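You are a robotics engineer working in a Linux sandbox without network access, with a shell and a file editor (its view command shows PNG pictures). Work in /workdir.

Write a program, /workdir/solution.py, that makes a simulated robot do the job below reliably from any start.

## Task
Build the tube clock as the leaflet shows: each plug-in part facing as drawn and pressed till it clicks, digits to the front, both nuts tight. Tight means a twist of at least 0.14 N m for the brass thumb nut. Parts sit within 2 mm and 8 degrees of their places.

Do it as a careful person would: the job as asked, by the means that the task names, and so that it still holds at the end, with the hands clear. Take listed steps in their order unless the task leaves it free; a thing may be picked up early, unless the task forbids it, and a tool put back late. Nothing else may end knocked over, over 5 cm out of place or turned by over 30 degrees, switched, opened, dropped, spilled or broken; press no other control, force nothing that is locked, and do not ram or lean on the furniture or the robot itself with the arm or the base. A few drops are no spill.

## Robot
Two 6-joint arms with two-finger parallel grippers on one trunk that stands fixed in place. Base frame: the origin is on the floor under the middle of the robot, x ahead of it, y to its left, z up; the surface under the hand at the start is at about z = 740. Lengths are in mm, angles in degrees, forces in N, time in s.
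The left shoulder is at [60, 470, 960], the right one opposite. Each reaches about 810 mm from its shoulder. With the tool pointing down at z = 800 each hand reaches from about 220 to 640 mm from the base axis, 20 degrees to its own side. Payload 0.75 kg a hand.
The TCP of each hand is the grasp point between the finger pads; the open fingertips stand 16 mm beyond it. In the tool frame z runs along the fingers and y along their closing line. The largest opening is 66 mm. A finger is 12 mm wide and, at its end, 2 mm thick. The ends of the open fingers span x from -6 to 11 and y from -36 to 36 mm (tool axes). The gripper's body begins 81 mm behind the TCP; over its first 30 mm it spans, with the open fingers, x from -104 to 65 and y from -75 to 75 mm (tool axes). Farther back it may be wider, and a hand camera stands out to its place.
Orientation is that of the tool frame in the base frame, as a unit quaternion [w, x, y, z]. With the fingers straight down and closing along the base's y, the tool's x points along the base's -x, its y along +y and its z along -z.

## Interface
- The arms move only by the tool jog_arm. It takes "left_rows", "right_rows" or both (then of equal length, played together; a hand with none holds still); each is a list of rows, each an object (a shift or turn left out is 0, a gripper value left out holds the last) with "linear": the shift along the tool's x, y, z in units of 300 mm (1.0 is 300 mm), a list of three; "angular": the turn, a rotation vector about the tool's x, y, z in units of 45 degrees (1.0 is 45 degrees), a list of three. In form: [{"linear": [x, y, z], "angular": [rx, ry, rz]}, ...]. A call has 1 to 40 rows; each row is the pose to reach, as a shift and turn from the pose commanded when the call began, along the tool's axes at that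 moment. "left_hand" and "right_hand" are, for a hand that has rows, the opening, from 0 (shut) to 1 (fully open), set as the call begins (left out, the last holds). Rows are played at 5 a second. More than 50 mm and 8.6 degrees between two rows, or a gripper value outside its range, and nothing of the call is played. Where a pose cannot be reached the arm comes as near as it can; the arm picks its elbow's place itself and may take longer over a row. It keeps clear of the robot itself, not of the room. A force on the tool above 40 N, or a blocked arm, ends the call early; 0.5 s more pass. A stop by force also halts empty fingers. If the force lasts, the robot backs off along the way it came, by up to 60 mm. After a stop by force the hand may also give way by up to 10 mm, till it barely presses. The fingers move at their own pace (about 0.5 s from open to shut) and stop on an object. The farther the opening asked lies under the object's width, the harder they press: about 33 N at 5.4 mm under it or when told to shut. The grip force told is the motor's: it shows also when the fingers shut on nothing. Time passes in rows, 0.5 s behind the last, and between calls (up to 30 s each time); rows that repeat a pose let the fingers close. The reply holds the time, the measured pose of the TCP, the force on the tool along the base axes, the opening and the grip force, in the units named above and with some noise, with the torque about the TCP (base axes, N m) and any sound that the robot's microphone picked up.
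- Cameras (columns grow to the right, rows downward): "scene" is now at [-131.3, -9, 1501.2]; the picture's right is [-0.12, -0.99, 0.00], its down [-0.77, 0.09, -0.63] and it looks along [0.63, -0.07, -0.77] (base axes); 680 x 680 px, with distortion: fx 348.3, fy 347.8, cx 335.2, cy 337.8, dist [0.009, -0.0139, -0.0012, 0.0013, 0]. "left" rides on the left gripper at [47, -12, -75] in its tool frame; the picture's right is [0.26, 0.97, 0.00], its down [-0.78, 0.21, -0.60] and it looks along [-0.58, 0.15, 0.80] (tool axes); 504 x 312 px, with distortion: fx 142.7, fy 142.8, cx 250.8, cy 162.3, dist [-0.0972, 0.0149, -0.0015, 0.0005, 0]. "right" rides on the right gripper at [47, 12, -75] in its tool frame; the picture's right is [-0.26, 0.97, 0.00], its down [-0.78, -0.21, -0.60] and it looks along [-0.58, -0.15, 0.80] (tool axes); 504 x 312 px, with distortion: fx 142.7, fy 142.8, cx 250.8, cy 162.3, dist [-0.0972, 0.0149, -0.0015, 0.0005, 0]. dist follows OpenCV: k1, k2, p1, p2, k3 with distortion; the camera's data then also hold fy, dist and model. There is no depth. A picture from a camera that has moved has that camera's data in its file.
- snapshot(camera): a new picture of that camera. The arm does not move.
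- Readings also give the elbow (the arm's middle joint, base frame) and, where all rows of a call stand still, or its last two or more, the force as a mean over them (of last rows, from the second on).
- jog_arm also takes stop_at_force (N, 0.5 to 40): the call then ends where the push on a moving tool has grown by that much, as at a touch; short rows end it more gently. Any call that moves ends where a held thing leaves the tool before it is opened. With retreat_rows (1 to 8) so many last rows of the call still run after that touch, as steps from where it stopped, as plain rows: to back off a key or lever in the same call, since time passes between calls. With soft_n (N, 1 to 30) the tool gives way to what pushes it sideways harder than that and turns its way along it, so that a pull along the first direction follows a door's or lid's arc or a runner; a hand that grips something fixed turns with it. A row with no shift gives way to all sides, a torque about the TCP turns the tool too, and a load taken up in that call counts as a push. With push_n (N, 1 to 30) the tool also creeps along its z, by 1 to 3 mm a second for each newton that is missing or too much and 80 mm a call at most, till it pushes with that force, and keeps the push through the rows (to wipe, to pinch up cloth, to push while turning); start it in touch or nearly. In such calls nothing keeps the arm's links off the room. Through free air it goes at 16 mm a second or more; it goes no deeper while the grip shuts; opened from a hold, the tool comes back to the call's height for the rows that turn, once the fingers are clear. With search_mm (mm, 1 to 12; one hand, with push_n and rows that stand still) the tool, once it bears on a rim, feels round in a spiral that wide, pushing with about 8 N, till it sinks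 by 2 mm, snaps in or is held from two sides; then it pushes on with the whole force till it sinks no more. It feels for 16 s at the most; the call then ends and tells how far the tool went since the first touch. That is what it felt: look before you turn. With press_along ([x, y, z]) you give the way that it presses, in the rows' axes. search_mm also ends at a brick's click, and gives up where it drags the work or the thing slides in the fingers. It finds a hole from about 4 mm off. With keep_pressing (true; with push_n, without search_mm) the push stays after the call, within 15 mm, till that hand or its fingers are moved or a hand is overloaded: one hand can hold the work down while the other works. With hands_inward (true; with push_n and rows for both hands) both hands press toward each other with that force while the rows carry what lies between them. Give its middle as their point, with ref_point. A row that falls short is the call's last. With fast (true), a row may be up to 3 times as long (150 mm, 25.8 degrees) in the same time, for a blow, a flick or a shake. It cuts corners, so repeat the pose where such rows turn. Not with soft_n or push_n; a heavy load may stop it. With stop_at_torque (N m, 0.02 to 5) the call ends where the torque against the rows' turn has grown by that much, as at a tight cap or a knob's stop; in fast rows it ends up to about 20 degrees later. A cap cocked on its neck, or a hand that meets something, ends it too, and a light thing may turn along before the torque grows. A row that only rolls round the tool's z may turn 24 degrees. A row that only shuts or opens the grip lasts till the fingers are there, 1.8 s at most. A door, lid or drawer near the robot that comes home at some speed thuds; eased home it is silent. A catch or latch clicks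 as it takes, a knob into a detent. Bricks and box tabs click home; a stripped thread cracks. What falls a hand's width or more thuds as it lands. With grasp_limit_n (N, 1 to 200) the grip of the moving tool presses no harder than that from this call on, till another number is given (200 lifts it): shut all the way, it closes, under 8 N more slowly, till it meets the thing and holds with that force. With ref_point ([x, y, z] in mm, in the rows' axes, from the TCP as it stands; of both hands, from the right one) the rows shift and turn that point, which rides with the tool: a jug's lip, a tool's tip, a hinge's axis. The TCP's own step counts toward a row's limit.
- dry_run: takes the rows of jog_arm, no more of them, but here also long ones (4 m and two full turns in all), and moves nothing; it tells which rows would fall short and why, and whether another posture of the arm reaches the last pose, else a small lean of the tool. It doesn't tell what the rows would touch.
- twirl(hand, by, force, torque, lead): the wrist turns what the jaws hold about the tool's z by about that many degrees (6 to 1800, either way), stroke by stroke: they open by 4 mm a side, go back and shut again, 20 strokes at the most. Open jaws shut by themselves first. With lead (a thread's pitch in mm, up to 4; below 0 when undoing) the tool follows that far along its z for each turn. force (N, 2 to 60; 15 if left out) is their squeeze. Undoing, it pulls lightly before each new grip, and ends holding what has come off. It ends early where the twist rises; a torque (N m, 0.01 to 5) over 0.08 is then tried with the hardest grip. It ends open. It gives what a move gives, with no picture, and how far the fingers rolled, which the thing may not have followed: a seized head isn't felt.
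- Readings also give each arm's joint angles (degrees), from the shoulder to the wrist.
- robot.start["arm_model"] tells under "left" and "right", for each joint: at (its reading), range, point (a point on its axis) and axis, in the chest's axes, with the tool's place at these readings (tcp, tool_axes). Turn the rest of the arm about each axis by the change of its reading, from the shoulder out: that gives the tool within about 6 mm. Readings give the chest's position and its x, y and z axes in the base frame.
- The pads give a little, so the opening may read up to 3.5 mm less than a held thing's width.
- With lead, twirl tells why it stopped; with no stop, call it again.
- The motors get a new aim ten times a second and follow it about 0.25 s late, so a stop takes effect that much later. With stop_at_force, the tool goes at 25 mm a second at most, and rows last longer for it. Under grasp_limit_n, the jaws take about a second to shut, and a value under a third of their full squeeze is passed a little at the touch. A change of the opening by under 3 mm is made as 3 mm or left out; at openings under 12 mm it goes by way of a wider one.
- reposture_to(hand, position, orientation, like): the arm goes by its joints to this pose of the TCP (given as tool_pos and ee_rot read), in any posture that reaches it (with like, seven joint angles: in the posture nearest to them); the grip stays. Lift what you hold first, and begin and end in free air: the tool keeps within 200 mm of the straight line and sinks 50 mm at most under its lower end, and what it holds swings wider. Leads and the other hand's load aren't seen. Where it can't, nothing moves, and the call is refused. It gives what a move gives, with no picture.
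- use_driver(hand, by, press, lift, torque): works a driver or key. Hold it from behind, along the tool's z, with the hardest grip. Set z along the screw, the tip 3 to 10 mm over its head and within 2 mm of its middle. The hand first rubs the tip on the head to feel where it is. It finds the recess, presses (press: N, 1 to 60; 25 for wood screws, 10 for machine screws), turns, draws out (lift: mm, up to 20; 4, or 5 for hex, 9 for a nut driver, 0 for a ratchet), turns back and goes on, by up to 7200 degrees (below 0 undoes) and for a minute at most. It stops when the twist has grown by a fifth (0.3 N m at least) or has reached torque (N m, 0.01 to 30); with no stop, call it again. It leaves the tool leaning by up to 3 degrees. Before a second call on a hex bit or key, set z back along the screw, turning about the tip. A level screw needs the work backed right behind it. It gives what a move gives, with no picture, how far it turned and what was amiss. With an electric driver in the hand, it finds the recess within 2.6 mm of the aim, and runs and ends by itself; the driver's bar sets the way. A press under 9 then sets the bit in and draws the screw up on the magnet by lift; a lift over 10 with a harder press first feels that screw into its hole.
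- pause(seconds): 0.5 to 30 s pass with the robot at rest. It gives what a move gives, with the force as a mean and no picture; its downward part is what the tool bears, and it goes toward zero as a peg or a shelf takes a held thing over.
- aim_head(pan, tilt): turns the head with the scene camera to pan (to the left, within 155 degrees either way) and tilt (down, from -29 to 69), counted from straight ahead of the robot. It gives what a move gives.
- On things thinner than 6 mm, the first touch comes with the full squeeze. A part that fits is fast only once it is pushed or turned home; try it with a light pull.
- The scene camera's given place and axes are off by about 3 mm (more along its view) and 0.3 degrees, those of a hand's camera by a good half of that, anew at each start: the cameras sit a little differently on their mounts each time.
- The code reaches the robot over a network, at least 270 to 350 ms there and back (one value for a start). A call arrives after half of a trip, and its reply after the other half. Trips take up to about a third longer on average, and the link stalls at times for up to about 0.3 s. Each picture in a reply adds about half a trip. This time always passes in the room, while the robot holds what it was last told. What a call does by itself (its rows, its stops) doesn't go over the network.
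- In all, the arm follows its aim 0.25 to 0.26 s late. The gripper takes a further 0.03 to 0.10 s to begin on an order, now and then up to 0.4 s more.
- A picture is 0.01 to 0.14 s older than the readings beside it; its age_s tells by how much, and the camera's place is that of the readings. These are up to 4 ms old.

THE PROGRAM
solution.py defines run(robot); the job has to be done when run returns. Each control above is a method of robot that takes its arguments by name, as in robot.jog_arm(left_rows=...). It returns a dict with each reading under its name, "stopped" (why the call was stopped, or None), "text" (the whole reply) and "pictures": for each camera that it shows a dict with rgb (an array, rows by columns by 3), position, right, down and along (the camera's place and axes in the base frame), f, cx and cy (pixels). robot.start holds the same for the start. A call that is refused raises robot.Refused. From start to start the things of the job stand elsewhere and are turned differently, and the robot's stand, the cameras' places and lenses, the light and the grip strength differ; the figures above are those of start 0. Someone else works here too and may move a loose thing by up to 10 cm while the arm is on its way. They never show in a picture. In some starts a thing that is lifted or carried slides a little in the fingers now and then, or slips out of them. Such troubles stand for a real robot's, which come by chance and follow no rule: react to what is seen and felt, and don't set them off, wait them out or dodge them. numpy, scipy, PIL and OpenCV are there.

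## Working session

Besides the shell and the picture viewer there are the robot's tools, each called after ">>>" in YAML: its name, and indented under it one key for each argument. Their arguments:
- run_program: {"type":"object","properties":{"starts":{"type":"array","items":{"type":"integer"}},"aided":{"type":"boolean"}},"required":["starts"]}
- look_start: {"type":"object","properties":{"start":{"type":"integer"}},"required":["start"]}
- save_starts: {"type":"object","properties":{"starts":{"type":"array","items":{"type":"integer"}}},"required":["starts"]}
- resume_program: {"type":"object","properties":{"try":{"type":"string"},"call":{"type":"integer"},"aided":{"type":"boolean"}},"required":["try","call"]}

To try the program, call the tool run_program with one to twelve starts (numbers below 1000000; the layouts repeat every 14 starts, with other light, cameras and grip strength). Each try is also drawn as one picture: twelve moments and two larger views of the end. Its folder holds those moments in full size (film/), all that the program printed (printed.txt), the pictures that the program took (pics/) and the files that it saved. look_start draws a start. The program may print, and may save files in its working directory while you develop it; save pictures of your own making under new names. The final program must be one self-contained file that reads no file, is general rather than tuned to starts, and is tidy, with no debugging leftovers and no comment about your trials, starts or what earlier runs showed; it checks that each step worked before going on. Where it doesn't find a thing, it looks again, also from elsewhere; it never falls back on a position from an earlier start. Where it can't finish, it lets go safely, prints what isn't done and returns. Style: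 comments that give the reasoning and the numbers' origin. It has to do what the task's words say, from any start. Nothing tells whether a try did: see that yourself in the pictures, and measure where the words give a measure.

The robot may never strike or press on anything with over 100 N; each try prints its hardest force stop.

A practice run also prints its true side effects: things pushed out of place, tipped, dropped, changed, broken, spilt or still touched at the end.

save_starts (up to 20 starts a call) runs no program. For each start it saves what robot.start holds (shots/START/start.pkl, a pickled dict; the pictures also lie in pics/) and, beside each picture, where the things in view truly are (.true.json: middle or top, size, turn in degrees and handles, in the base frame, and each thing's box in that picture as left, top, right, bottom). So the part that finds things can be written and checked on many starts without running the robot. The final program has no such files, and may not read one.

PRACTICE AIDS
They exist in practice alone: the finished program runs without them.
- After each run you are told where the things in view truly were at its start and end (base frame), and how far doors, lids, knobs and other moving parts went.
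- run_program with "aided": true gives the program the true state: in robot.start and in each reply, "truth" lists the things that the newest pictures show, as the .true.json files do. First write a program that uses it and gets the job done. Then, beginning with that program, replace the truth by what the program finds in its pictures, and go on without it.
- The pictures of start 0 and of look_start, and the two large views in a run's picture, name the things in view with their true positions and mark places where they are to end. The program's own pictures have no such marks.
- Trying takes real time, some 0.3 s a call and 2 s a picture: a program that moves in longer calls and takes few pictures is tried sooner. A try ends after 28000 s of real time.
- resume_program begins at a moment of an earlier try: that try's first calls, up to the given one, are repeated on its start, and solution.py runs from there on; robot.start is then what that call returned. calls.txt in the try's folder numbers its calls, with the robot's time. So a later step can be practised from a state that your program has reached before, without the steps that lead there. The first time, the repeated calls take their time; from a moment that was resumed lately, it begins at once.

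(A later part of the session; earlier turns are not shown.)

```bash
cd /workdir; cat src/70_bench.py src/75_plan.py
```

```text
# ----------------------------------------------------------------------------
# What is known of the bench.
# ----------------------------------------------------------------------------

# The part of the table that the arms reach, as its middle and its half sizes.
BENCH, BENCH_SPAN = np.array([515.0, -50.0, TABLE]), np.array([275.0, 470.0])
# Small parts lie on the wooden table, which ends some 400 mm to the left; the dark gap there would pass for one.
SMALL_BENCH, SMALL_SPAN = np.array([515.0, -135.0, TABLE]), np.array([275.0, 435.0])
# With the fingers leaning by 45 degrees a hand reaches the table this far from its shoulder.
FARTHEST = 740.0


class Thing:
    """A part; frame is the pose of its foot, on the base once it is mounted and else in the room."""

    def __init__(self, kind, frame, racked=False):
        self.kind, self.frame, self.racked = kind, frame, racked
        # Whether a hand's camera has made sure of it, and how often a hand has failed to take it.
        self.seen, self.fumbles = False, 0
        # A nut is snug once it is down and done once it is tight; a tube is done once it is seen to face the front.
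        self.snug, self.done, self.tries = False, False, 0

    @property
    def perched(self):
        """Whether it lies loose on the base, whose board is higher than anything else that parts rest on."""
        return self.frame[2, 3] > TABLE + BOARD - 1

    def cloud(self):
        size = self.kind.size
        return box_points((-size[0], -size[-2], 0), (size[0], size[-2], size[-1]), 15)


class Bench:
    def __init__(self, link):
        self.link, self.lens = link, Lens(link.robot.start["pictures"]["scene"])
        self.lens.blur, self.amiss = 0.6, np.zeros(3)
        self.base = self.rack = self.rest = None
        self.loose, self.mounted = [], []
        # All specks in the last survey, and what stood out beside the parts before any was touched.
        self.clutter, self.fixtures = np.zeros((0, 3)), None
        # Where a part was sought in vain, and where each kind of part was last lost.
        self.failures, self.lost = [], {}
        # Whether a hand has missed the base or the rack since the head last looked.
        self.stale = False

    def wanted(self, name):
        """The places on the base that still lack this kind of part."""
        return [level(*place) for place in dict(STEPS)[name]
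                if not any(thing.kind.name == name and apart(thing.frame, pose(place)) < 5 for thing in self.mounted)]

    def of_kind(self, name):
        return [thing for thing in self.loose if thing.kind.part == name]

    def racked(self):
        return [thing for thing in self.loose if thing.racked]

    def clock(self):
        """The model of the base with what is on it."""
        return BASE + [solid.moved(*thing.frame[:3, 3]) for thing in self.mounted for solid in thing.kind.solids]

    def stock(self):
        """The model of the rack with the tubes that are left in it."""
        return RACK + [solid.moved(*(inv(self.rack) @ tube.frame)[:3, 3]) for tube in self.racked() for solid in TUBE_SKETCH]

    def boxes(self, but=None):
        """All that the hands must keep clear of."""
        boxes = [(thing.frame, thing.kind.size) for thing in self.loose if thing is not but]
        if self.base is not None and (but is None or but.kind.name != "base"):
            boxes += [(self.base, KINDS["base"].size)] + [(self.base @ level(x, RING_Y, 0), (12, RING_TOP)) for x in RINGS]
            boxes += [(self.base @ level(side * STUD_X, STUD_Y, 0), (2.5, STUD)) for side in (1, -1)]
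            boxes += [(self.base @ thing.frame, thing.kind.size) for thing in self.mounted if thing is not but]
        if self.rest is not None and (but is None or but.kind.name != "plate"):
            boxes.append((self.rest, (85, 30, 12)))
        return boxes + ([] if self.rack is None else [(self.rack, KINDS["rack"].size)])

    def picture(self):
        """A picture by the head camera, without the hands."""
        picture = self.link.call("snapshot", camera="scene")["pictures"]["scene"]
        shot = Shot(picture["rgb"], self.lens, shifted(camera_pose(picture), self.amiss))
        hands = np.zeros(shot.hidden.shape, np.uint8)
        for arm in self.link.arms:
            cv2.fillPoly(hands, [cv2.convexHull(shot.pixels(carry(arm.tool, hand_points(WIDEST))).astype(np.int32))], 1)
        return shot.without(grow(hands, 6))

    def mend(self, by):
        """Corrects all that the head camera has told by a shift that the hands have found."""
        self.amiss, self.clutter = self.amiss + by, self.clutter + by
        for thing in self.loose:
            thing.frame = shifted(thing.frame, by)
        if self.fixtures is not None:
            self.fixtures.camera = shifted(self.fixtures.camera, by)
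        self.rack, self.rest = (None if frame is None else shifted(frame, by) for frame in (self.rack, self.rest))

    def find_large(self, shot, kind, solids, sketch=None):
        """The pose at which a large thing fits a picture best, if it fits well."""
        best = 0.3, None
        for score, frame in search_large(shot, kind, sketch or kind.sketch, BENCH, BENCH_SPAN):
            match = fit(shot, solids, frame, (20, 20, *ON_TABLE, 10), (2, 1, 0), judged=0)
            if score * match.score > best[0] and match.shown > 0.5:
                best = score * match.score, upright(match.frame, frame[2, 3])
        return best[1]

    def find_again(self, shot, kind, solids, frame):
        """Looks where a large thing stood before it looks everywhere."""
        if frame is not None:
            match = fit(shot, solids, upright(frame, TABLE), (10, 10, *ON_TABLE, 5), (2, 1, 0), judged=0)
            if match.score > 0.55:
                return upright(match.frame, TABLE)
        return self.find_large(shot, kind, solids, None if solids is kind.solids else solids)

    def move_base(self, base):
        """What lies loose on the base goes with it."""
        for thing in self.loose:
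            if thing.perched:
                thing.frame = base @ inv(self.base) @ thing.frame
        self.base = base

    def move_rack(self, rack):
        """The rack looks the same half a turn round; its tubes go with it the shorter way."""
        if rack[:2, 0] @ self.rack[:2, 0] < 0:
            rack = rack @ level(0, 0, 0, 180)
        for tube in self.racked():
            tube.frame = rack @ inv(self.rack) @ tube.frame
        self.rack = rack

    def find_base(self, shot):
        base = self.find_again(shot, KINDS["base"], self.clock() if self.mounted else BASE, self.base)
        if base is not None:
            self.move_base(base)
        return base is not None

    def find_rack(self, shot):
        if self.rack is None:
            rack = self.rack = self.find_large(shot, KINDS["rack"], FULL_RACK)
            if rack is not None:
                self.loose += [Thing(KINDS["tube"], rack @ level(x, y, RACK_FLOOR), True) for x, y in HOLES]
        else:
            rack = self.find_again(shot, KINDS["rack"], self.stock(), self.rack)
            if rack is not None:
                self.move_rack(rack)
        return rack is not None

    def find_plate(self, shot):
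        plate = self.find_large(shot, KINDS["plate"], RESTING_PLATE)
        if plate is not None:
            self.loose.append(Thing(KINDS["plate"], plate))
            self.rest = upright(plate, TABLE)

    def find_small(self, shot, middle, span):
        """Hands the specks out to the kinds of part still missing, the best fits first."""
        places = [place for place in specks(shot, middle, span, self.fixtures)
                  if min(norm((place - arm.shoulder)[:2]) for arm in self.link.arms) < FARTHEST][:45]
        offers = []
        for name in filter(self.missing, LIES):
            found = [] if name == "tube" else [entry for entry in search_small(shot, KINDS[name], places) if entry[0] > 0.55]
            if name in self.lost:
                # A part that has fallen may look like anything from afar; the nearer and plainer specks are the likelier.
                found += [(0.55 - norm(place - self.lost[name]) / 3000 - 0.01 * rank, pose(place))
                          for rank, place in enumerate(places)]
            offers += [(score, Thing(KINDS[name], frame)) for score, frame in found]
        for _, thing in sorted(offers, key=lambda offer: 0.12 * self.misses(offer[1]) - offer[0]):
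            if (self.missing(thing.kind.name) and self.misses(thing) < 3
                    and room_around(carry(thing.frame, [5 * Z]), self.boxes()) > 4):
                self.loose.append(thing)

    def misses(self, thing):
        return sum(name == thing.kind.part and apart(frame, thing.frame) < 14 for name, frame in self.failures)

    def put_by(self, thing):
        """Notes that a part was not found at its place.  It may be there all the same, and lie askew."""
        thing.seen = False
        self.failures.append((thing.kind.part, thing.frame))
        self.lost.setdefault(thing.kind.part, thing.frame[:3, 3])
        if thing.perched and self.misses(thing) >= 3:
            self.loose.remove(thing)

    def fumble(self, thing):
        """Notes that a part was not got hold of.  It may have toppled, and at every third time it is doubted."""
        thing.fumbles += 1
        self.lost.setdefault(thing.kind.part, thing.frame[:3, 3])
        if thing.fumbles % 3 == 0:
            self.put_by(thing)

    def missing(self, name):
        return len(self.of_kind(name)) < len(self.wanted(name))

    def bare(self, shot):
        """A picture without the large things that have been found."""
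        shot = shot.without(shot.cover(self.clock(), self.base, 1))
        if self.rack is not None:
            shot = shot.without(shot.cover(self.stock(), self.rack, 1))
        for thing in self.loose:
            if thing.kind.name == "plate":
                shot = shot.without(shot.cover([Solid((0, 0, 108, 29), -12, 3, "gold")], thing.frame, 1))
            elif not thing.racked:
                shot = shot.without(shot.cover(thing.kind.solids, thing.frame, 2))
        return shot

    def survey(self, shot):
        """Takes stock anew in a picture of the whole bench, whose base has been found."""
        self.stale, self.loose = False, [thing for thing in self.loose if thing.racked or thing.perched or thing.seen]
        self.find_rack(shot.without(shot.cover(self.clock(), self.base, 1)))
        if self.missing("plate"):
            self.find_plate(self.bare(shot))
        shot = self.bare(shot)
        self.clutter = specks(shot, BENCH, BENCH_SPAN)[:45]
        self.find_small(shot, SMALL_BENCH, SMALL_SPAN)
        if self.fixtures is None and not (self.lost or self.mounted) and not any(map(self.missing, LIES)):
            self.fixtures = Shot(cv2.dilate(standing_out(self.bare(shot), BENCH), np.ones((3, 3))), shot.lens, shot.camera)


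# ----------------------------------------------------------------------------
# Choosing a grip: one that an arm can reach and has room for, both where the
# thing lies and where it is to go.
# ----------------------------------------------------------------------------

# The outline of a finger's pad, from 35 mm up round the tip and back.
PAD = np.vstack([np.linspace(a, b, 40) for a, b in (((-14.6, 0, -18), (-2, 0, 16)), ((-2, 0, 16), (10, 0, 16)),
                                                    ((10, 0, 16), (17, 0, -18)))])
TIP = np.array([4.0, 0.0, 16.0])
# Leaning to the camera's side, the hand clears the table up to 45 degrees; the other way its long side dips early.
LEANS = (0, 5, 10, 15, 20, 25, 30, 35, 40, 45, -5, -10, -15, -20)
ALL_ROUND = np.arange(0, 360, 15)
# How high above a part's foot the fingertips end.  A module sinks 2 mm into its socket before it needs a push, and
# its board ends at 7 mm: held at 3 mm it has 4 mm in the pads.
TIP_HEIGHTS = {"chip": 3.0, "red module": 3.2, "blue module": 3.2, "buzzer": 4.8, "sleeve": 8.0, "nut": 2.5, "tube": 45.0}
DEEP_GRIPS = ("sleeve", "tube", "plate")


class Grip:
    """The tool's pose in a thing's frame, with its lowest point at low and the pads centred on point below top."""

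    def __init__(self, point, axes, low, top, width, gape, cost):
        pad = PAD @ axes.T
        lift = low - pad[:, 2].min()
        touching = pad[pad[:, 2] + lift < top]
        self.tool = pose((*(point - (touching.min(0) + touching.max(0))[:2] / 2), lift), axes)
        self.pivot = np.array([*point, (max(low, 0) + top) / 2])
        self.low, self.width, self.opening, self.cost = low, width, min(width + gape, WIDEST), cost


def grips(thing, rough=False):
    """The ways to hold a thing; rough ones only serve to bring it nearer."""
    kind = thing.kind
    if kind.name == "base":
        # The base is wider than the hand opens.  The notch between its two middle rings is near its centre.
        return [Grip((0, RING_Y), pointing(heading, lean), BOARD + 3, RING_TOP, 19, 15, 0.5 * abs(lean))
                for heading in (0, 180) for lean in LEANS if abs(lean) <= 20]
    if kind.name == "plate":
        # The fingers go into two holes and take the web between them; a finger fits a hole up to 34 degrees of lean.
        return [Grip((x, RING_Y), pointing(heading, lean) @ turn(X * roll), -4, 3, width, 18,
                     0.003 * x * x + 0.15 * abs(lean) + 0.5 * abs(roll))
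                for x, width in ((0, 5), (30.5, 14), (-30.5, 14), (61, 5), (-61, 5)) for heading in (90, 270)
                for lean in (0, 8, 15, 20, 25, 30, 34, -8, -15) for roll in (0, 6, -6, 12, -12)]
    if kind.fallen and not rough:
        return [rolling_grip(kind, lean) for lean in (45, 40, 35, 30)]
    low, top = TIP_HEIGHTS.get(kind.name, 2.5), min(kind.size[-1], 62)
    if len(kind.size) == 2:
        sides = [(heading, kind.size[0], 0) for heading in ALL_ROUND]
    elif rough:
        # A light part turns square to the pads when they meet it a little askew.
        sides = [(90 * k + askew, kind.size[1 - k % 2], askew) for k in range(4) for askew in (0, 8, -8, 15, -15)]
    else:
        sides = [(0, kind.size[1], 0), (180, kind.size[1], 0)]
    steepest = 45 if rough else 15 if kind.name in PLUGS else 25
    # On the base the rings leave no room for a wide opening.
    gape = 8 if thing.perched else 14
    # Held off its middle, a part can be got from close beside something else.
    return [Grip(heading_vector(heading)[:2] * aside, pointing(heading, lean), min(low, 2.5) if rough and low < 10 else low, top,
                 2 * half, gape, 0.15 * abs(lean) + 0.1 * max(-lean, 0) + 0.3 * abs(askew) + 0.5 * max(lean - 40, 0) + 3 * abs(aside))
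            for heading, half, askew in sides if half < 25 for lean in LEANS if lean <= steepest
            for aside in ((0, 3.5, -3.5) if rough and abs(lean) <= 10 else [0])]


def rolling_grip(kind, lean):
    """A grip that leans along y, to roll a fallen part by leaning back.  The tips stay 2 mm inside the part's far side."""
    grip = Grip((0, 0), pointing(90, lean), 2.5, kind.size[-1], 2 * kind.size[0], 14, 0.0)
    grip.tool[1, 3] -= max(carry(grip.tool, PAD)[:, 1].max() + 2 - kind.size[-2], 0)
    return grip


def rolled(kind, angle):
    """The pose in which a fallen part stands on the edge of its far side."""
    axes, half = turn(-X * angle), np.array([0, kind.size[-2], kind.size[-1] / 2])
    return pose(Z * (np.abs(axes[2]) @ half), axes) @ pose(-Z * half[2])


def reach_cost(arm, tool, lift=0.0):
    """Counts against a pose near the end of a joint's range, where the arm is stretched and least exact."""
    joints = arm.solve(tool)
    if joints is None or (lift and arm.leeway(shifted(tool, Z * lift)) < 0):
        return np.inf
    leeway = np.minimum(joints - LOWEST, HIGHEST - joints).min()
    return np.inf if leeway < 0 else 0.3 * max(14 - leeway, 0) + 0.01 * abs(joints[5])


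def room_cost(tool, opening, boxes, least=1.5):
    """Counts against a pose with little room round the hand."""
    cloud = carry(tool, hand_points(opening))
    body = cloud[-len(BODY_POINTS):]
    room = min(room_around(cloud, boxes), room_around(body, boxes) - 5, body[:, 2].min() - TABLE - 5)
    return np.inf if room < least else 1.5 * max(6 - room, 0) + 0.2 * max(15 - room_ahead(body), 0)


def plan(arms, thing, goals, boxes, rough, misses):
    """The best (arm, grip, goal) to take a thing to one of the goals, each (cost, pose); None if there is none.

    After a miss the costs are shuffled a little, so that the next try is with another grip and from another side.
    """
    chance = np.random.default_rng(misses)
    offers = [(grip.cost + reach_cost(arm, thing.frame @ grip.tool, 15) + 6 * misses * chance.random(), arm, grip)
              for grip in grips(thing, rough) for arm in arms]
    best = np.inf, None
    for cost, arm, grip in sorted(offers, key=first_of):
        if cost >= best[0]:
            break
        start = thing.frame @ grip.tool
        cost += room_cost(start, grip.opening, boxes)
        if cost >= best[0]:
            continue
        spin = arm.solve(start)[5]
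        ends = [(extra + reach_cost(arm, goal @ grip.tool, 25), goal) for extra, goal in goals if cost + extra < best[0]]
        for more, goal in sorted(ends, key=first_of):
            if cost + more >= best[0]:
                break
            more += 0.01 * abs(arm.solve(goal @ grip.tool)[5] - spin) + room_cost(goal @ grip.tool, grip.width + 7, boxes, 0.5)
            if cost + more < best[0]:
                best = cost + more, (arm, grip, goal)
    return best[1]
```

```bash
cd /workdir; cat src/80_looking.py
```

```text
# ----------------------------------------------------------------------------
# Looking about: with the head, and closely with the hands.
# ----------------------------------------------------------------------------

# Views for calibration as (distance, spin, lean, toward); between them they work every joint.
VIEWS = [(230, 0, 0, 0), (190, 60, 0, 0), (180, 100, 25, 100), (170, 0, 30, 0), (180, -100, 25, -100),
         (170, -40, 25, 70), (170, 40, 25, -70)]
# Six patches that cover the bench; from 300 mm a hand's camera shows one whole, and sharper than the head's does.
PATCHES, PATCH_SPAN = [np.array([x, y, TABLE]) for x in (380, 650) for y in (-425, -135, 155)], np.array([145, 155])


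class Looking:
    def __init__(self, robot):
        self.link = Link(robot)
        self.arms = [Arm(self.link, side) for side in ("left", "right")]
        self.bench = Bench(self.link)
        self.anchors, self.head = [], tuple(robot.start["head pan, tilt"])

    def other(self, arm):
        return self.arms[arm is self.arms[0]]

    def nearest(self, frame):
        return min(self.arms, key=lambda arm: apart(frame, pose(arm.shoulder)))

    def ready(self):
        return [arm for arm in self.arms if len(arm.views) >= 4]

    def go(self, arm, target):
        """Moves a hand and its load through free air."""
        if self.other(arm).held is None:
            self.park(self.other(arm))
        self.fly(arm, target)

    def fly(self, arm, target):
        thing = arm.held
        load = None if thing is None else carry(arm.hold, thing.cloud())
        reply = travel(arm, target, self.bench.boxes(thing), load)
        self.check_hold(arm)
        if reply["stopped"]:
            raise Trouble(f"the {arm.side} arm was stopped: {reply['stopped']}")

    def check_hold(self, arm):
        """No part is under 5 mm wide, and the pads give by 3.5 mm at most."""
        if arm.held is not None and (arm.opening < 1.2 or arm.emptied):
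            name, arm.held = arm.held.kind.part, None
            self.bench.lost[name] = arm.tool[:3, 3]
            raise Trouble(f"the {name} is no longer in the hand")

    def park(self, arm):
        """Puts a hand beside the bench, out of the other's way and out of the head camera's view."""
        if not arm.parked:
            self.fly(arm, pose((300, np.sign(arm.shoulder[1]) * 430, 960), pointing(0)))
            arm.parked = True

    def head_pictures(self):
        """Pictures of the bench with the hands out of the way; for a second and third the head turns aside."""
        for arm in self.arms:
            self.park(arm)
        yield self.bench.picture()
        for aside in (-15, 15):
            self.link.call("aim_head", pan=self.head[0] + aside, tilt=self.head[1] - 5)
            shot = self.bench.picture()
            self.link.call("aim_head", pan=self.head[0], tilt=self.head[1])
            yield shot

    def hand_pictures(self):
        """Pictures of the bench patch by patch, each with its patch; they also show what is hidden from the head."""
        for patch in PATCHES:
            arm = self.nearest(pose(patch))
            tool = view_pose(arm, patch, 300)
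            if tool is not None:
                arm.grip(WIDEST)
                self.go(arm, tool)
                yield arm.look(), patch

    def survey(self):
        bench = self.bench
        for shot in self.head_pictures():
            if bench.find_base(shot):
                return bench.survey(shot)
        if not any(bench.find_base(shot) for shot, _ in self.hand_pictures()):
            raise Trouble("the base is not in sight")
        bench.survey(next(self.head_pictures()))

    def hunt(self, name):
        """Looks for a kind of part that the last survey lacks, first with the head and then with the hands."""
        bench = self.bench

        def shows(shot, middle, span):
            if bench.rack is None:
                bench.find_rack(shot)
            if name == "plate":
                bench.find_plate(bench.bare(shot))
            else:
                bench.find_small(bench.bare(shot), middle, span)
            return bool(bench.of_kind(name))

        if not (any(shows(shot, SMALL_BENCH, SMALL_SPAN) for shot in self.head_pictures())
                or any(shows(shot, patch, PATCH_SPAN) for shot, patch in self.hand_pictures())):
            # The part may be among the specks that were passed over, or else at a place that was given up.
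            if bench.fixtures is None:
                bench.failures.clear()
            bench.fixtures = None
            raise Trouble(f"no {name} is in sight")

    def look_at(self, arm, point, room, distance, *slant):
        """A picture of a point from that far, or from as much farther as leaves the hand that room; None beyond reach."""
        for farther in range(0, 121, 20):
            tool = view_pose(arm, point, distance + farther, *slant)
            cloud = None if tool is None else carry(tool, hand_points(WIDEST))
            if tool is not None and room_around(cloud, self.bench.boxes()) > room and room_ahead(cloud) > 0:
                self.go(arm, tool)
                return arm.look()
        return None

    def learn_arm(self, arm, views):
        """Looks at the base from several sides, to learn how far the arm's readings are off."""
        bench = self.bench
        arm.grip(WIDEST)
        for view in views:
            # Before calibration the hand may be 20 mm from where it is read.
            shot = self.look_at(arm, carry(bench.base, 15 * Z), 35, *view)
            if shot is None:
                continue
            match = fit(shot, BASE, slide(shot, BASE, bench.base, 30, 1.5)[1], (10, 10, 10, 5, 5, 5), (3, 1.5, 0.7, 0), rounds=5)
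            if match.score < 0.75:
                continue
            if not arm.views:
                find_blur(shot, BASE, match.frame)
            arm.views.append((arm.joints.copy(), inv(shot.camera) @ match.frame, match.sure, len(self.anchors) - 1))
            arm.mount = find_mount(arm.lens, arm.brightest, arm.told_mount)
            places = calibrate(self.arms, self.anchors)
            bench.base = level(*places[-1, :2], TABLE, places[-1, 2])

    def learn_arms(self, *lessons):
        """Calibrates on the base where the head camera has just seen it, and then that camera on the arms."""
        bench, seen = self.bench, self.bench.base
        self.anchors.append((*seen[:2, 3], yaw_of(seen)))
        for arm, views in lessons:
            self.learn_arm(arm, views)
        bench.mend(bench.base[:3, 3] - seen[:3, 3])
        if any(arm not in self.ready() for arm, _ in lessons):
            raise Trouble("too few good views of the base")

    def past_hands(self, arm, shot):
        """A hand's picture without its load and without the other hand, where that holds on near by."""
        other = self.other(arm)
        if arm.held is not None:
            shot = shot.without(shot.cover(arm.held.kind.solids, arm.tool @ arm.hold))
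        if other.held is not None:
            shot = shot.without(grow(finger_mask(shot.lens, inv(other.tool) @ shot.camera, other.opening), 2))
        return shot

    def see_base(self, arm, shot):
        """Measures the base in a hand's picture."""
        bench, model, shot = self.bench, self.bench.clock(), self.past_hands(arm, shot)
        glass = [GLASS.moved(*thing.frame[:3, 3]) for thing in bench.mounted if thing.kind.name == "tube"]
        if glass:
            shot = shot.without(shot.cover(glass, bench.base, 1))
        known = upright(bench.base, TABLE)
        match = fit(shot, model, bench.base, (4, 4, 1.5, 0.5, 0.5, 3), (3, 1.2, 0), known)
        if match.score < 0.62:
            found = max((slide(shot, model, known @ level(0, 0, 0, yaw), 40, 1.5) for yaw in (0, 7, -7)), key=first_of)[1]
            match = max(match, fit(shot, model, found, (10, 10, 1.5, 0.5, 0.5, 8), (3, 1.5, 0.7, 0)), key=score_of)
        # Glare on the plate spoils the score, so a fit that stays where the base was needs less.
        if match.score < (0.35 if apart(match.frame, known) < 3 else 0.5) or match.shown < 0.08:
            bench.stale = True
            raise Trouble("the base is not where it was")
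        bench.move_base(match.frame)

    def see_rack(self, arm, shot):
        """Measures the rack in a hand's picture; its tubes go with it."""
        bench, model, shot = self.bench, self.bench.stock(), self.past_hands(arm, shot)
        match = fit(shot, model, slide(shot, model, bench.rack, 10, 1.5)[1], (6, 6, 2, 0.4, 0.4, 3), (2, 1, 0))
        if match.score < 0.5:
            bench.stale = True
            raise Trouble("the rack is not where it was")
        bench.move_rack(upright(match.frame, match.frame[2, 3]))

    def see_loose(self, arm, thing, span):
        """Measures a thing that lies within span of where it was last seen."""
        kind, shot, frame = thing.kind, arm.look(), thing.frame
        if kind.name == "base" or thing.perched:
            self.see_base(arm, shot)
        if kind.name == "base":
            thing.frame = upright(self.bench.base, TABLE)
            return
        spin = 0.01 if kind.round or kind.name == "tube" else 8
        if thing.perched:
            match = fit(shot, kind.visible, frame, (3, 3, 1.5, 4, 4, spin), (2, 1, 0))
            good, frame = match.score > 0.55 and match.shown > 0.3, match.frame
        elif kind.name == "tube":
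            match = fit(self.only_tube(shot, thing), TUBE, frame, (4, 4, *ON_TABLE, spin), (2, 1, 0))
            good, frame = match.score > 0.6 and match.shown > 0.3, upright(match.frame, frame[2, 3])
        elif kind.large:
            match = max((fit(shot, kind.solids, start, (4, 4, 2, 0.3, 0.3, spin), (2, 1, 0))
                         for start in (frame, slide(shot, kind.sketch, frame, span, 1.5)[1])), key=score_of)
            good, frame = match.score > 0.65 and match.shown > 0.3, upright(match.frame, match.frame[2, 3])
        else:
            turns = [0] if kind.fallen or kind.round else kind.turns if span > 10 else range(0, 360, 90)
            score, frame = recognise(shot, kind, frame, span, turns)
            good = score > 0.45
        if not good:
            self.bench.put_by(thing)
            raise Trouble(f"the {kind.name} is not where it was")
        thing.frame, thing.seen = frame, True

    def examine(self, thing):
        """Finds out from two sides how a part lies that may have fallen."""
        arm, kinds = self.nearest(thing.frame), LIES[thing.kind.part]
        arm.grip(WIDEST)
        shots = [self.look_at(arm, thing.frame[:3, 3], 15, 140, *slant) for slant in ((0, 10, 0), (60, 20, 70), (-60, 20, -70))]
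        shots, offers = [shot for shot in shots if shot is not None], []
        for kind in kinds if shots else []:
            span = 15 + kind.size[-2]
            score, frame = max((recognise(shot, kind, thing.frame, span, kind.turns, False) for shot in shots[:2]), key=first_of)
            offers.append((np.median([recognise(shot, kind, frame, 6, [0])[0] for shot in shots]), kind, frame))
        if not offers or max(offers, key=first_of)[0] < 0.55:
            self.bench.put_by(thing)
            raise Trouble(f"no {thing.kind.part} lies there")
        (_, thing.kind, thing.frame), thing.seen = max(offers, key=first_of), True
        if thing.kind.fallen and thing.kind.round:
            # It can be rolled any way, and an arm rolls best about its own length.
            thing.frame = level(*thing.frame[:3, 3], arm.outward(thing.frame[:3, 3]))

    def only_tube(self, shot, tube):
        """Hides the other tubes from a picture, as far as they do not stand behind this one."""
        own = shot.cover([Solid((0, 0, 7), 11, 55, "glass")], tube.frame, 0)
        for thing in self.bench.of_kind("tube"):
            if thing is not tube:
                cover = shot.cover([GLASS], thing.frame, 1)
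                nearer = apart(thing.frame, shot.camera) < apart(tube.frame, shot.camera)
                shot = shot.without(cover if nearer else cover & ~own)
        return shot

    def face_tube(self, tube):
        """Measures which way a tube faces, from its stripe and its digit, till three views agree."""
        arm, yaws = self.nearest(tube.frame), []
        arm.grip(WIDEST)
        # The first view is from the robot's side; the others are from the tube's front, which tells most.
        for aside in (0, 18, -18, 0, 30, -30):
            shot = self.tube_view(arm, tube.frame, yaw_of(tube.frame) + 90 + aside if yaws else aside, 30)
            if shot is None:
                continue
            if tube.racked:
                self.see_rack(arm, shot)
            else:
                tube.frame = fit(shot, LOOSE_TUBE[:1] + TUBE_SKETCH, tube.frame, (4, 4, *ON_TABLE, 0.01), (3, 1.5, 0)).frame
            shot = self.only_tube(shot, tube)
            rough = max((fit(shot, TUBE, tube.frame @ level(0, 0, 0, yaw), (1, 1, *ON_TABLE, 8), (0.5,), rounds=2, judged=0.5)
                         for yaw in (range(-45, 46, 15) if len(yaws) > 1 else range(0, 360, 15))), key=score_of)
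            match = max((fit(shot, TUBE, rough.frame @ level(0, 0, 0, yaw), (1, 1, *ON_TABLE, 15), (1, 0, 0))
                         for yaw in (0, -8, 8)), key=score_of)
            if match.score < 0.5:
                continue
            tube.frame = upright(match.frame, tube.frame[2, 3])
            yaws.append(yaw_of(match.frame))
            offsets = wrap(np.array(yaws) - yaws[-1])
            near = offsets[np.abs(offsets) < 4]
            if len(near) >= 3 or (len(near) == 2 and len(yaws) >= 4):
                tube.frame = tube.frame @ level(0, 0, 0, near.mean())
                return
        self.bench.put_by(tube)
        raise Trouble("no clear view of a tube")

    def see_facing(self, tube):
        """Measures how far a mounted tube is turned from the front, by the stripe that shows under the plate."""
        bench, angles = self.bench, []
        arm = self.nearest(bench.base @ tube.frame)
        arm.grip(WIDEST)
        for aside in (0, 10, -10, 0, 20, -20):
            shot = self.tube_view(arm, bench.base @ tube.frame, yaw_of(bench.base) + 90 + aside, 55)
            if shot is None:
                continue
            self.see_base(arm, shot)
            angle = stripe_angle(shot.without(shot.cover([PLATE_FRONT], bench.base, 1)), bench.base @ tube.frame)
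            angles += [] if angle is None else [angle]
            # One view is good to 3 degrees, which settles it for a tube that looks right.
            if len(angles) == 3 or (len(angles) == 1 and abs(angles[0]) < 3):
                return float(np.median(angles))
        raise Trouble("no clear view of a tube's stripe")

    def tube_view(self, arm, frame, heading, lean):
        """A picture of a tube along that heading, or nearly, from as near as the other tubes allow; None beyond reach."""
        for turned in (0, -15, 15, -30, 30, -50, 50):
            axes = pointing(heading + turned, lean)
            for distance in range(130, 200, 8):
                sight = np.array([-0.3, -np.sign(arm.mount[1, 3]) * 0.08, 0.95]) * distance
                tool = pose(carry(frame, 25 * Z) - axes @ (sight + arm.mount[:3, 3]), axes)
                if arm.leeway(tool) > 2 and room_around(carry(tool, hand_points(WIDEST)), self.bench.boxes()) > 10:
                    self.go(arm, tool)
                    return arm.look()
        return None

    def see_gripped(self, arm):
        """Measures a thing that the pads have closed on, while it still stands and its height is known."""
        shot, kind = arm.look(), arm.held.kind
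        doubt = (1.5, 1.5, 0.2, 0.3, 0.3, 0.01 if kind.round or kind.name == "tube" else 2)
        match = fit(shot, kind.visible, arm.tool @ arm.hold, doubt, (2, 1, 0))
        if match.score > 0.6:
            arm.hold = inv(arm.tool) @ match.frame
        arm.glimpse, arm.pushed = shot.image, False

    def see_held(self, arm, shot):
        """Measures how the held thing sits in the fingers.

        The pads fix it across them.  By its weight it slides down or swings; after a push it may be anywhere along them.
        """
        kind, pivot = arm.held.kind, pose(arm.grasp.pivot)
        solids = [solid.moved(*-arm.grasp.pivot) for solid in kind.visible]
        shot = Shot(shot.image, shot.lens, arm.mount, shot.hidden)
        # The busy board behind a small part can mislead a fit, so there is none while the part shows as before.
        inside = ~grow(shot.hidden | ~shot.cover(kind.visible, arm.hold, 0), 1 if kind.name == "tube" else 2)
        if not kind.large and same_place(arm.glimpse, shot.image, inside):
            return 1.0
        doubt = (1.5, 1.5, 2, 2, 5, 1.5) if kind.large else (1.5 if arm.pushed else 0.4, 0.3, 2, 0.5, 3, 0.5)
        match = fit(shot, solids, arm.hold @ pivot, doubt, (2, 1, 0))
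        if match.score < 0.55:
            starts = [nudged(arm.hold @ pivot, (0, 0, sunk, 0, swing, 0)) for sunk in (0, 4) for swing in (-16, -8, 0, 8, 16)]
            slid = max((fit(shot, solids, start, (1.5, 0.3, 2, 0.5, 5, 0.5), (2, 1, 0)) for start in starts), key=score_of)
            match = slid if slid.score > match.score + 0.12 else match
        if match.score > 0.55:
            arm.hold, arm.glimpse = match.frame @ inv(pivot), shot.image
        return match.score

    def see_both(self, arm, holder):
        """Measures the held thing and the base or the rack in one picture, so that the arm's errors cancel."""
        self.check_hold(arm)
        shot = arm.look()
        # A hole hides a tube's foot, and the rest of it would pass for a tube that has swung.
        if not (arm.pushed and arm.held.kind.name == "tube"):
            self.see_held(arm, shot)
        (self.see_base if holder == "base" else self.see_rack)(arm, shot)

    def see_mounted(self, arm, thing):
        """Measures a part on the base.  Gives the fit's score and the part's pose there."""
        shot, kind = arm.look(), thing.kind
        self.see_base(arm, shot)
        shot = Shot(shot.image, shot.lens, inv(self.bench.base) @ shot.camera, shot.hidden)
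        match = fit(shot, kind.solids, thing.frame, (2, 2, 2, 1, 1, 0.01 if kind.round else 4), (1.5, 0.7, 0))
        return match.score, match.frame
```

```bash
cd /workdir; cat src/82_handling.py
```

```text
# ----------------------------------------------------------------------------
# Handling: taking, letting down into openings, and letting go.
# ----------------------------------------------------------------------------

# Where a part is aimed in one try after another, in units of its play: twice at the middle, then round it.
PECKS = 1.4 * np.array([(0, 0), (0, 0), (1, 0), (-1, 0), (0, 1), (0, -1), (0, 0), (2, 0), (-2, 0), (1, 1), (-1, -1),
                        (1, -1), (-1, 1), (0, 0)])


class Mouth:
    """An opening or a stud of the base or the rack, as the pose there of a part whose foot just meets it."""

    def __init__(self, bench, holder, seat, height, play):
        self.bench, self.holder, self.play = bench, holder, play
        self.place, self.aside = pose((*seat[:2, 3], height), seat), (0, 0)

    @property
    def frame(self):
        return getattr(self.bench, self.holder) @ shifted(self.place, (*self.aside, 0))

    def tool(self, arm, above):
        return shifted(self.frame, above * Z) @ inv(arm.hold)

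    def feet(self, arm, tool):
        return carry(inv(self.frame) @ tool @ arm.hold, arm.held.kind.feet) - arm.held.kind.feet

    def depth(self, arm):
        """How far the held part is in; the plate counts by the hole that is held up most."""
        return -self.feet(arm, arm.tool)[:, 2].max()


class Handling(Looking):
    def take(self, thing, goals, rough=False):
        """Takes a thing with a grip that serves for one of the goals.  Gives the arm and that goal, or None."""
        for _ in range(4):
            choice = plan(self.ready(), thing, goals, self.bench.boxes(thing), rough, thing.fumbles + self.bench.misses(thing))
            if choice is None:
                return None
            arm, grip, goal = choice
            if self.approach(arm, thing, grip):
                try:
                    self.close_on(arm, thing, grip)
                except Trouble:
                    self.bench.fumble(thing)
                    raise
                arm.move(raised(arm, arm.tool, 15), pace=5, free=False)
                arm.move(raised(arm, arm.tool, 15), pace=8)
                self.check_hold(arm)
                return arm, goal
        raise Trouble(f"no steady view of the {thing.kind.name}")

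    def approach(self, arm, thing, grip):
        """Brings the open fingers over a thing, looking twice.  Tells whether the grip still serves."""
        planned = thing.frame
        # The last look is taken with the fingertips just above the thing.
        close = pose(Z * (6 + thing.kind.size[-1] - carry(grip.tool, TIP)[2]) / grip.tool[2, 2])
        arm.grip(grip.opening)
        self.go(arm, thing.frame @ grip.tool @ pose(-50 * Z))
        for span in (30, 8):
            self.see_loose(arm, thing, span)
            tool = thing.frame @ grip.tool
            if (abs(gap(thing.frame, planned)[5]) > 12 or arm.leeway(tool) < 0
                    or room_cost(tool, grip.opening, self.bench.boxes(thing), 0) == np.inf):
                return False
            arm.settle(tool @ close, 1.2, 1 if span > 8 else 2)
        return True

    def feel_table(self, arm, thing, grip):
        """Lets the open fingertips down on the table beside a part.

        Far from the base the arm's height is some 3 mm off, and the pictures' error lies along their line of sight.
        """
        tool, sight = thing.frame @ grip.tool, thing.frame[:3, 3] - (arm.tool @ arm.mount)[:3, 3]
        below = shifted(tool, Z * (thing.frame[2, 3] - 6 - carry(tool, PAD)[:, 2].min()))
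        arm.move(tool, below, pace=4, free=False)
        felt = carry(arm.tool, PAD)[:, 2].min() - thing.frame[2, 3]
        if felt > 6:
            raise Trouble(f"a finger has come down on something beside the {thing.kind.name}")
        thing.frame = shifted(thing.frame, sight * np.clip(felt, -5, 4) / sight[2])

    def descend(self, arm, tool):
        """Lets the open fingers down round a thing.  The joints are so soft that a finger that lands on it does no harm."""
        arm.move(tool, pace=4, free=False)
        if arm.tool[2, 3] > tool[2, 3] + 5:
            raise Trouble("a finger has come down on something")

    def close_on(self, arm, thing, grip):
        name = thing.kind.name
        if not (thing.kind.large or name == "tube" or thing.perched):
            self.feel_table(arm, thing, grip)
        tool = thing.frame @ grip.tool
        self.descend(arm, tool)
        # Closing shakes the joints loose and the hand may sink, which matters where the pads have only 4 mm to hold.
        for attempt in range(4):
            if attempt:
                arm.grip(grip.opening)
            arm.settle(tool, 0.9, 3, height=1.5)
            before = arm.tool
            arm.grip(0)
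            if max(abs(frame[2, 3] - tool[2, 3]) for frame in (before, arm.tool)) < (2.5 if name in DEEP_GRIPS else 1.2):
                break
        # The pads give by 3.5 mm at most.
        if not -4.5 < arm.opening - grip.width < 2:
            self.let_go(arm, max(grip.opening - arm.opening, 3))
            raise Trouble(f"the {name} is not square between the fingers")
        arm.held, arm.grasp, arm.emptied, arm.hold = thing, grip, False, inv(arm.tool) @ thing.frame
        # The pads have drawn the thing to their middle.
        arm.hold[1, 3] = inv(grip.tool)[1, 3]
        if thing in self.bench.loose:
            self.bench.loose.remove(thing)
        thing.racked = False
        self.see_gripped(arm)

    def let_go(self, arm, gape=8):
        arm.ease()
        arm.grip(min(arm.opening + gape, WIDEST))
        arm.held = None
        arm.move(arm.tool @ pose(-14 * Z), pace=4, free=False)
        arm.move(arm.tool @ pose(-36 * Z), pace=12)

    def hover(self, arm, mouth):
        """Brings the held part just over a mouth."""
        self.go(arm, mouth.tool(arm, 25))
        for above in (8, 3.5):
            self.see_both(arm, mouth.holder)
            arm.move(mouth.tool(arm, above), pace=6)

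    def lift_off(self, arm, mouth):
        if mouth.depth(arm) > -1.2:
            arm.ease()
            arm.move(shifted(arm.tool, Z * (mouth.depth(arm) + 3.5)), pace=3, free=False)

    def pecks(self, arm, mouth):
        """Shifts a mouth's aim from try to try, with a new picture before every other one."""
        for count, aside in enumerate(PECKS):
            if count and count % 2 == 0:
                self.lift_off(arm, mouth)
                self.see_both(arm, mouth.holder)
            mouth.aside = aside * mouth.play
            yield count
        raise Trouble(f"the {arm.held.kind.name} does not go into its place")

    def land(self, arm, mouth, depth):
        """Lets the held part down by that depth below a mouth.  Gives how far it got.

        The joints stick and slip by a millimetre, so the hand tries poses in the air till one of them is right.
        """
        self.lift_off(arm, mouth)
        for tries in range(14):
            above = -mouth.depth(arm)
            miss = np.linalg.norm(mouth.feet(arm, arm.tool_at(arm.dipped(arm.joints, above)))[:, :2], axis=1).max()
            if miss < mouth.play * (1 + 0.08 * tries) and 1.2 < above < 6:
                break
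            goal = arm.joints_for(mouth.tool(arm, 0))
            arm.follow([arm.dipped(goal, -above if 2 < above < 5 else -3.5)], free=above > 1.2)
        self.check_hold(arm)
        arm.dip(depth - mouth.depth(arm))
        arm.pushed = True
        return mouth.depth(arm)

    def lower(self, arm, mouth, depth):
        """Takes the held part on down by steps, as long as it follows.  A step that is blocked pushes with 7 N."""
        while mouth.depth(arm) < depth - 1.5:
            goal = min(mouth.depth(arm) + 7, depth + 1)
            arm.move(mouth.tool(arm, -goal), pace=3, free=False)
            self.check_hold(arm)
            if goal > depth or mouth.depth(arm) < goal - 4:
                break

    def insert(self, arm, mouth, depth):
        """Takes the held part into a hole or over a stud, and on to that depth."""
        self.hover(arm, mouth)
        for _ in self.pecks(arm, mouth):
            if self.land(arm, mouth, 4) > 1.5:
                self.lower(arm, mouth, min(depth, 6.5))
                # A part that stands on the edge may have slid up in the fingers instead.
                self.see_both(arm, mouth.holder)
                if mouth.depth(arm) > min(0.5 * depth, 3.2):
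                    return self.lower(arm, mouth, depth)

    def set_down(self, arm, goal):
        """Lowers the held thing on to a level place, 3 mm farther than it should go, or a tube into the rack."""
        bench, thing = self.bench, arm.held
        racked = thing.kind.name == "tube" and apart(goal, bench.rack) < 60
        if racked:
            mouth = Mouth(bench, "rack", inv(bench.rack) @ goal, RACK_TOP, 0.5)
            self.insert(arm, mouth, RACK_TOP - RACK_FLOOR)
            goal = shifted(mouth.frame, Z * (RACK_FLOOR - RACK_TOP))
        else:
            self.go(arm, shifted(goal @ inv(arm.hold), 18 * Z))
            arm.settle(shifted(goal @ inv(arm.hold), 14 * Z), 1.0, 2)
            self.check_hold(arm)
            arm.move(shifted(goal @ inv(arm.hold), -3 * Z), pace=3, free=False)
        middle = arm.tool @ arm.hold @ pose(Z * thing.kind.size[-1] / 2)
        thing.frame, thing.racked = upright(middle, TABLE if thing.kind.fallen else goal[2, 3]), racked
        if tilt_of(goal) > 30:
            thing.kind = KINDS[thing.kind.part]
        if thing.kind.name == "base":
            bench.base = thing.frame
        else:
            bench.loose.append(thing)
        self.let_go(arm, 14)

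    def spare_places(self, thing, avoid):
        """Goals for a part: on the open table with room round them and within easy reach, or the rack's free holes."""
        bench = self.bench
        if thing.kind.name == "tube":
            holes = [bench.rack @ level(x, y, RACK_FLOOR) for x, y in HOLES]
            return [(0.02 * apart(hole, pose(self.nearest(hole).shoulder)), hole @ level(0, 0, 0, yaw)) for hole in holes
                    for yaw in ALL_ROUND if all(apart(hole, other.frame) > 15 for other in bench.loose if other is not thing)]
        boxes = bench.boxes(thing) + [(avoid, (130, 55, 20))] + [(pose(place), (12, 10)) for place in bench.clutter]
        places = [np.array([x, y, TABLE]) for x in range(290, 521, 25) for y in range(-375, 276, 25)]
        places = [place for place in places if room_around(place[None] + 5 * Z, boxes) > 38
                  and min(norm((place - arm.shoulder)[:2]) for arm in self.ready()) < 540]
        places.sort(key=lambda place: norm(place - thing.frame[:3, 3]))
        goals = [(0.01 * norm(place - thing.frame[:3, 3]), level(*place, yaw)) for place in places[:12] for yaw in ALL_ROUND[::2]]
        if thing.kind.fallen:
            # It has to be rolled on from there.
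            tool = rolling_grip(thing.kind, 45).tool
            goals = [(cost + min(30, *(reach_cost(arm, goal @ tool) + room_cost(goal @ tool, 40, boxes) for arm in self.ready())), goal)
                     for cost, goal in goals]
        return goals

    def shift(self, thing, avoid):
        """Takes a part to a free place where it is easy to get at."""
        taken = self.take(thing, self.spare_places(thing, avoid), rough=True)
        if taken is None:
            self.bench.fumble(thing)
            raise Trouble(f"the {thing.kind.name} is out of reach")
        self.set_down(*taken)

    def stand_up(self, thing):
        """Gets a part that may have fallen back on its foot, by quarter turns.

        Low over the table the hand leans through 85 degrees at the most, and the part tips on by itself.
        """
        for _ in range(7):
            self.examine(thing)
            if not thing.kind.fallen:
                return
            angles = [90] if thing.kind.part == "tube" else [85, 80, 75, 70]
            taken = self.take(thing, [(cost + 90 - angle, goal @ rolled(thing.kind, angle))
                                      for cost, goal in self.spare_places(thing, self.bench.base) for angle in angles])
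            if taken is None:
                self.shift(thing, self.bench.base)
            else:
                self.set_down(*taken)
        raise Trouble(f"the {thing.kind.part} does not stand up")

    def put_back(self, arm):
        """Sets the held thing down on a free place, or else where it came from."""
        bench, thing = self.bench, arm.held
        if bench.stale and thing.kind.name != "base":
            shot = next(self.head_pictures())
            bench.find_base(shot)
            bench.find_rack(shot)
        goals, boxes = [] if thing.kind.large else self.spare_places(thing, bench.base), bench.boxes(thing)
        goals = [(cost + reach_cost(arm, goal @ inv(arm.hold), 20), goal) for cost, goal in goals + [(20, thing.frame)]]
        goals = [(cost + room_cost(goal @ inv(arm.hold), arm.opening + 14, boxes, 0), goal)
                 for cost, goal in sorted(goals, key=first_of)[:30] if cost < np.inf]
        self.set_down(arm, min(goals + [(1e3, thing.frame)], key=first_of)[1])

    def clear_hands(self):
        """Gets both hands empty and up from the work."""
        for arm in self.arms:
            if arm.held in self.bench.mounted:
                self.let_go(arm, 14)
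            elif not arm.parked:
                arm.ease()
                arm.move(raised(arm, arm.tool, 40), pace=6, free=False)
            self.check_hold(arm)
            if arm.held is not None:
                self.put_back(arm)
```

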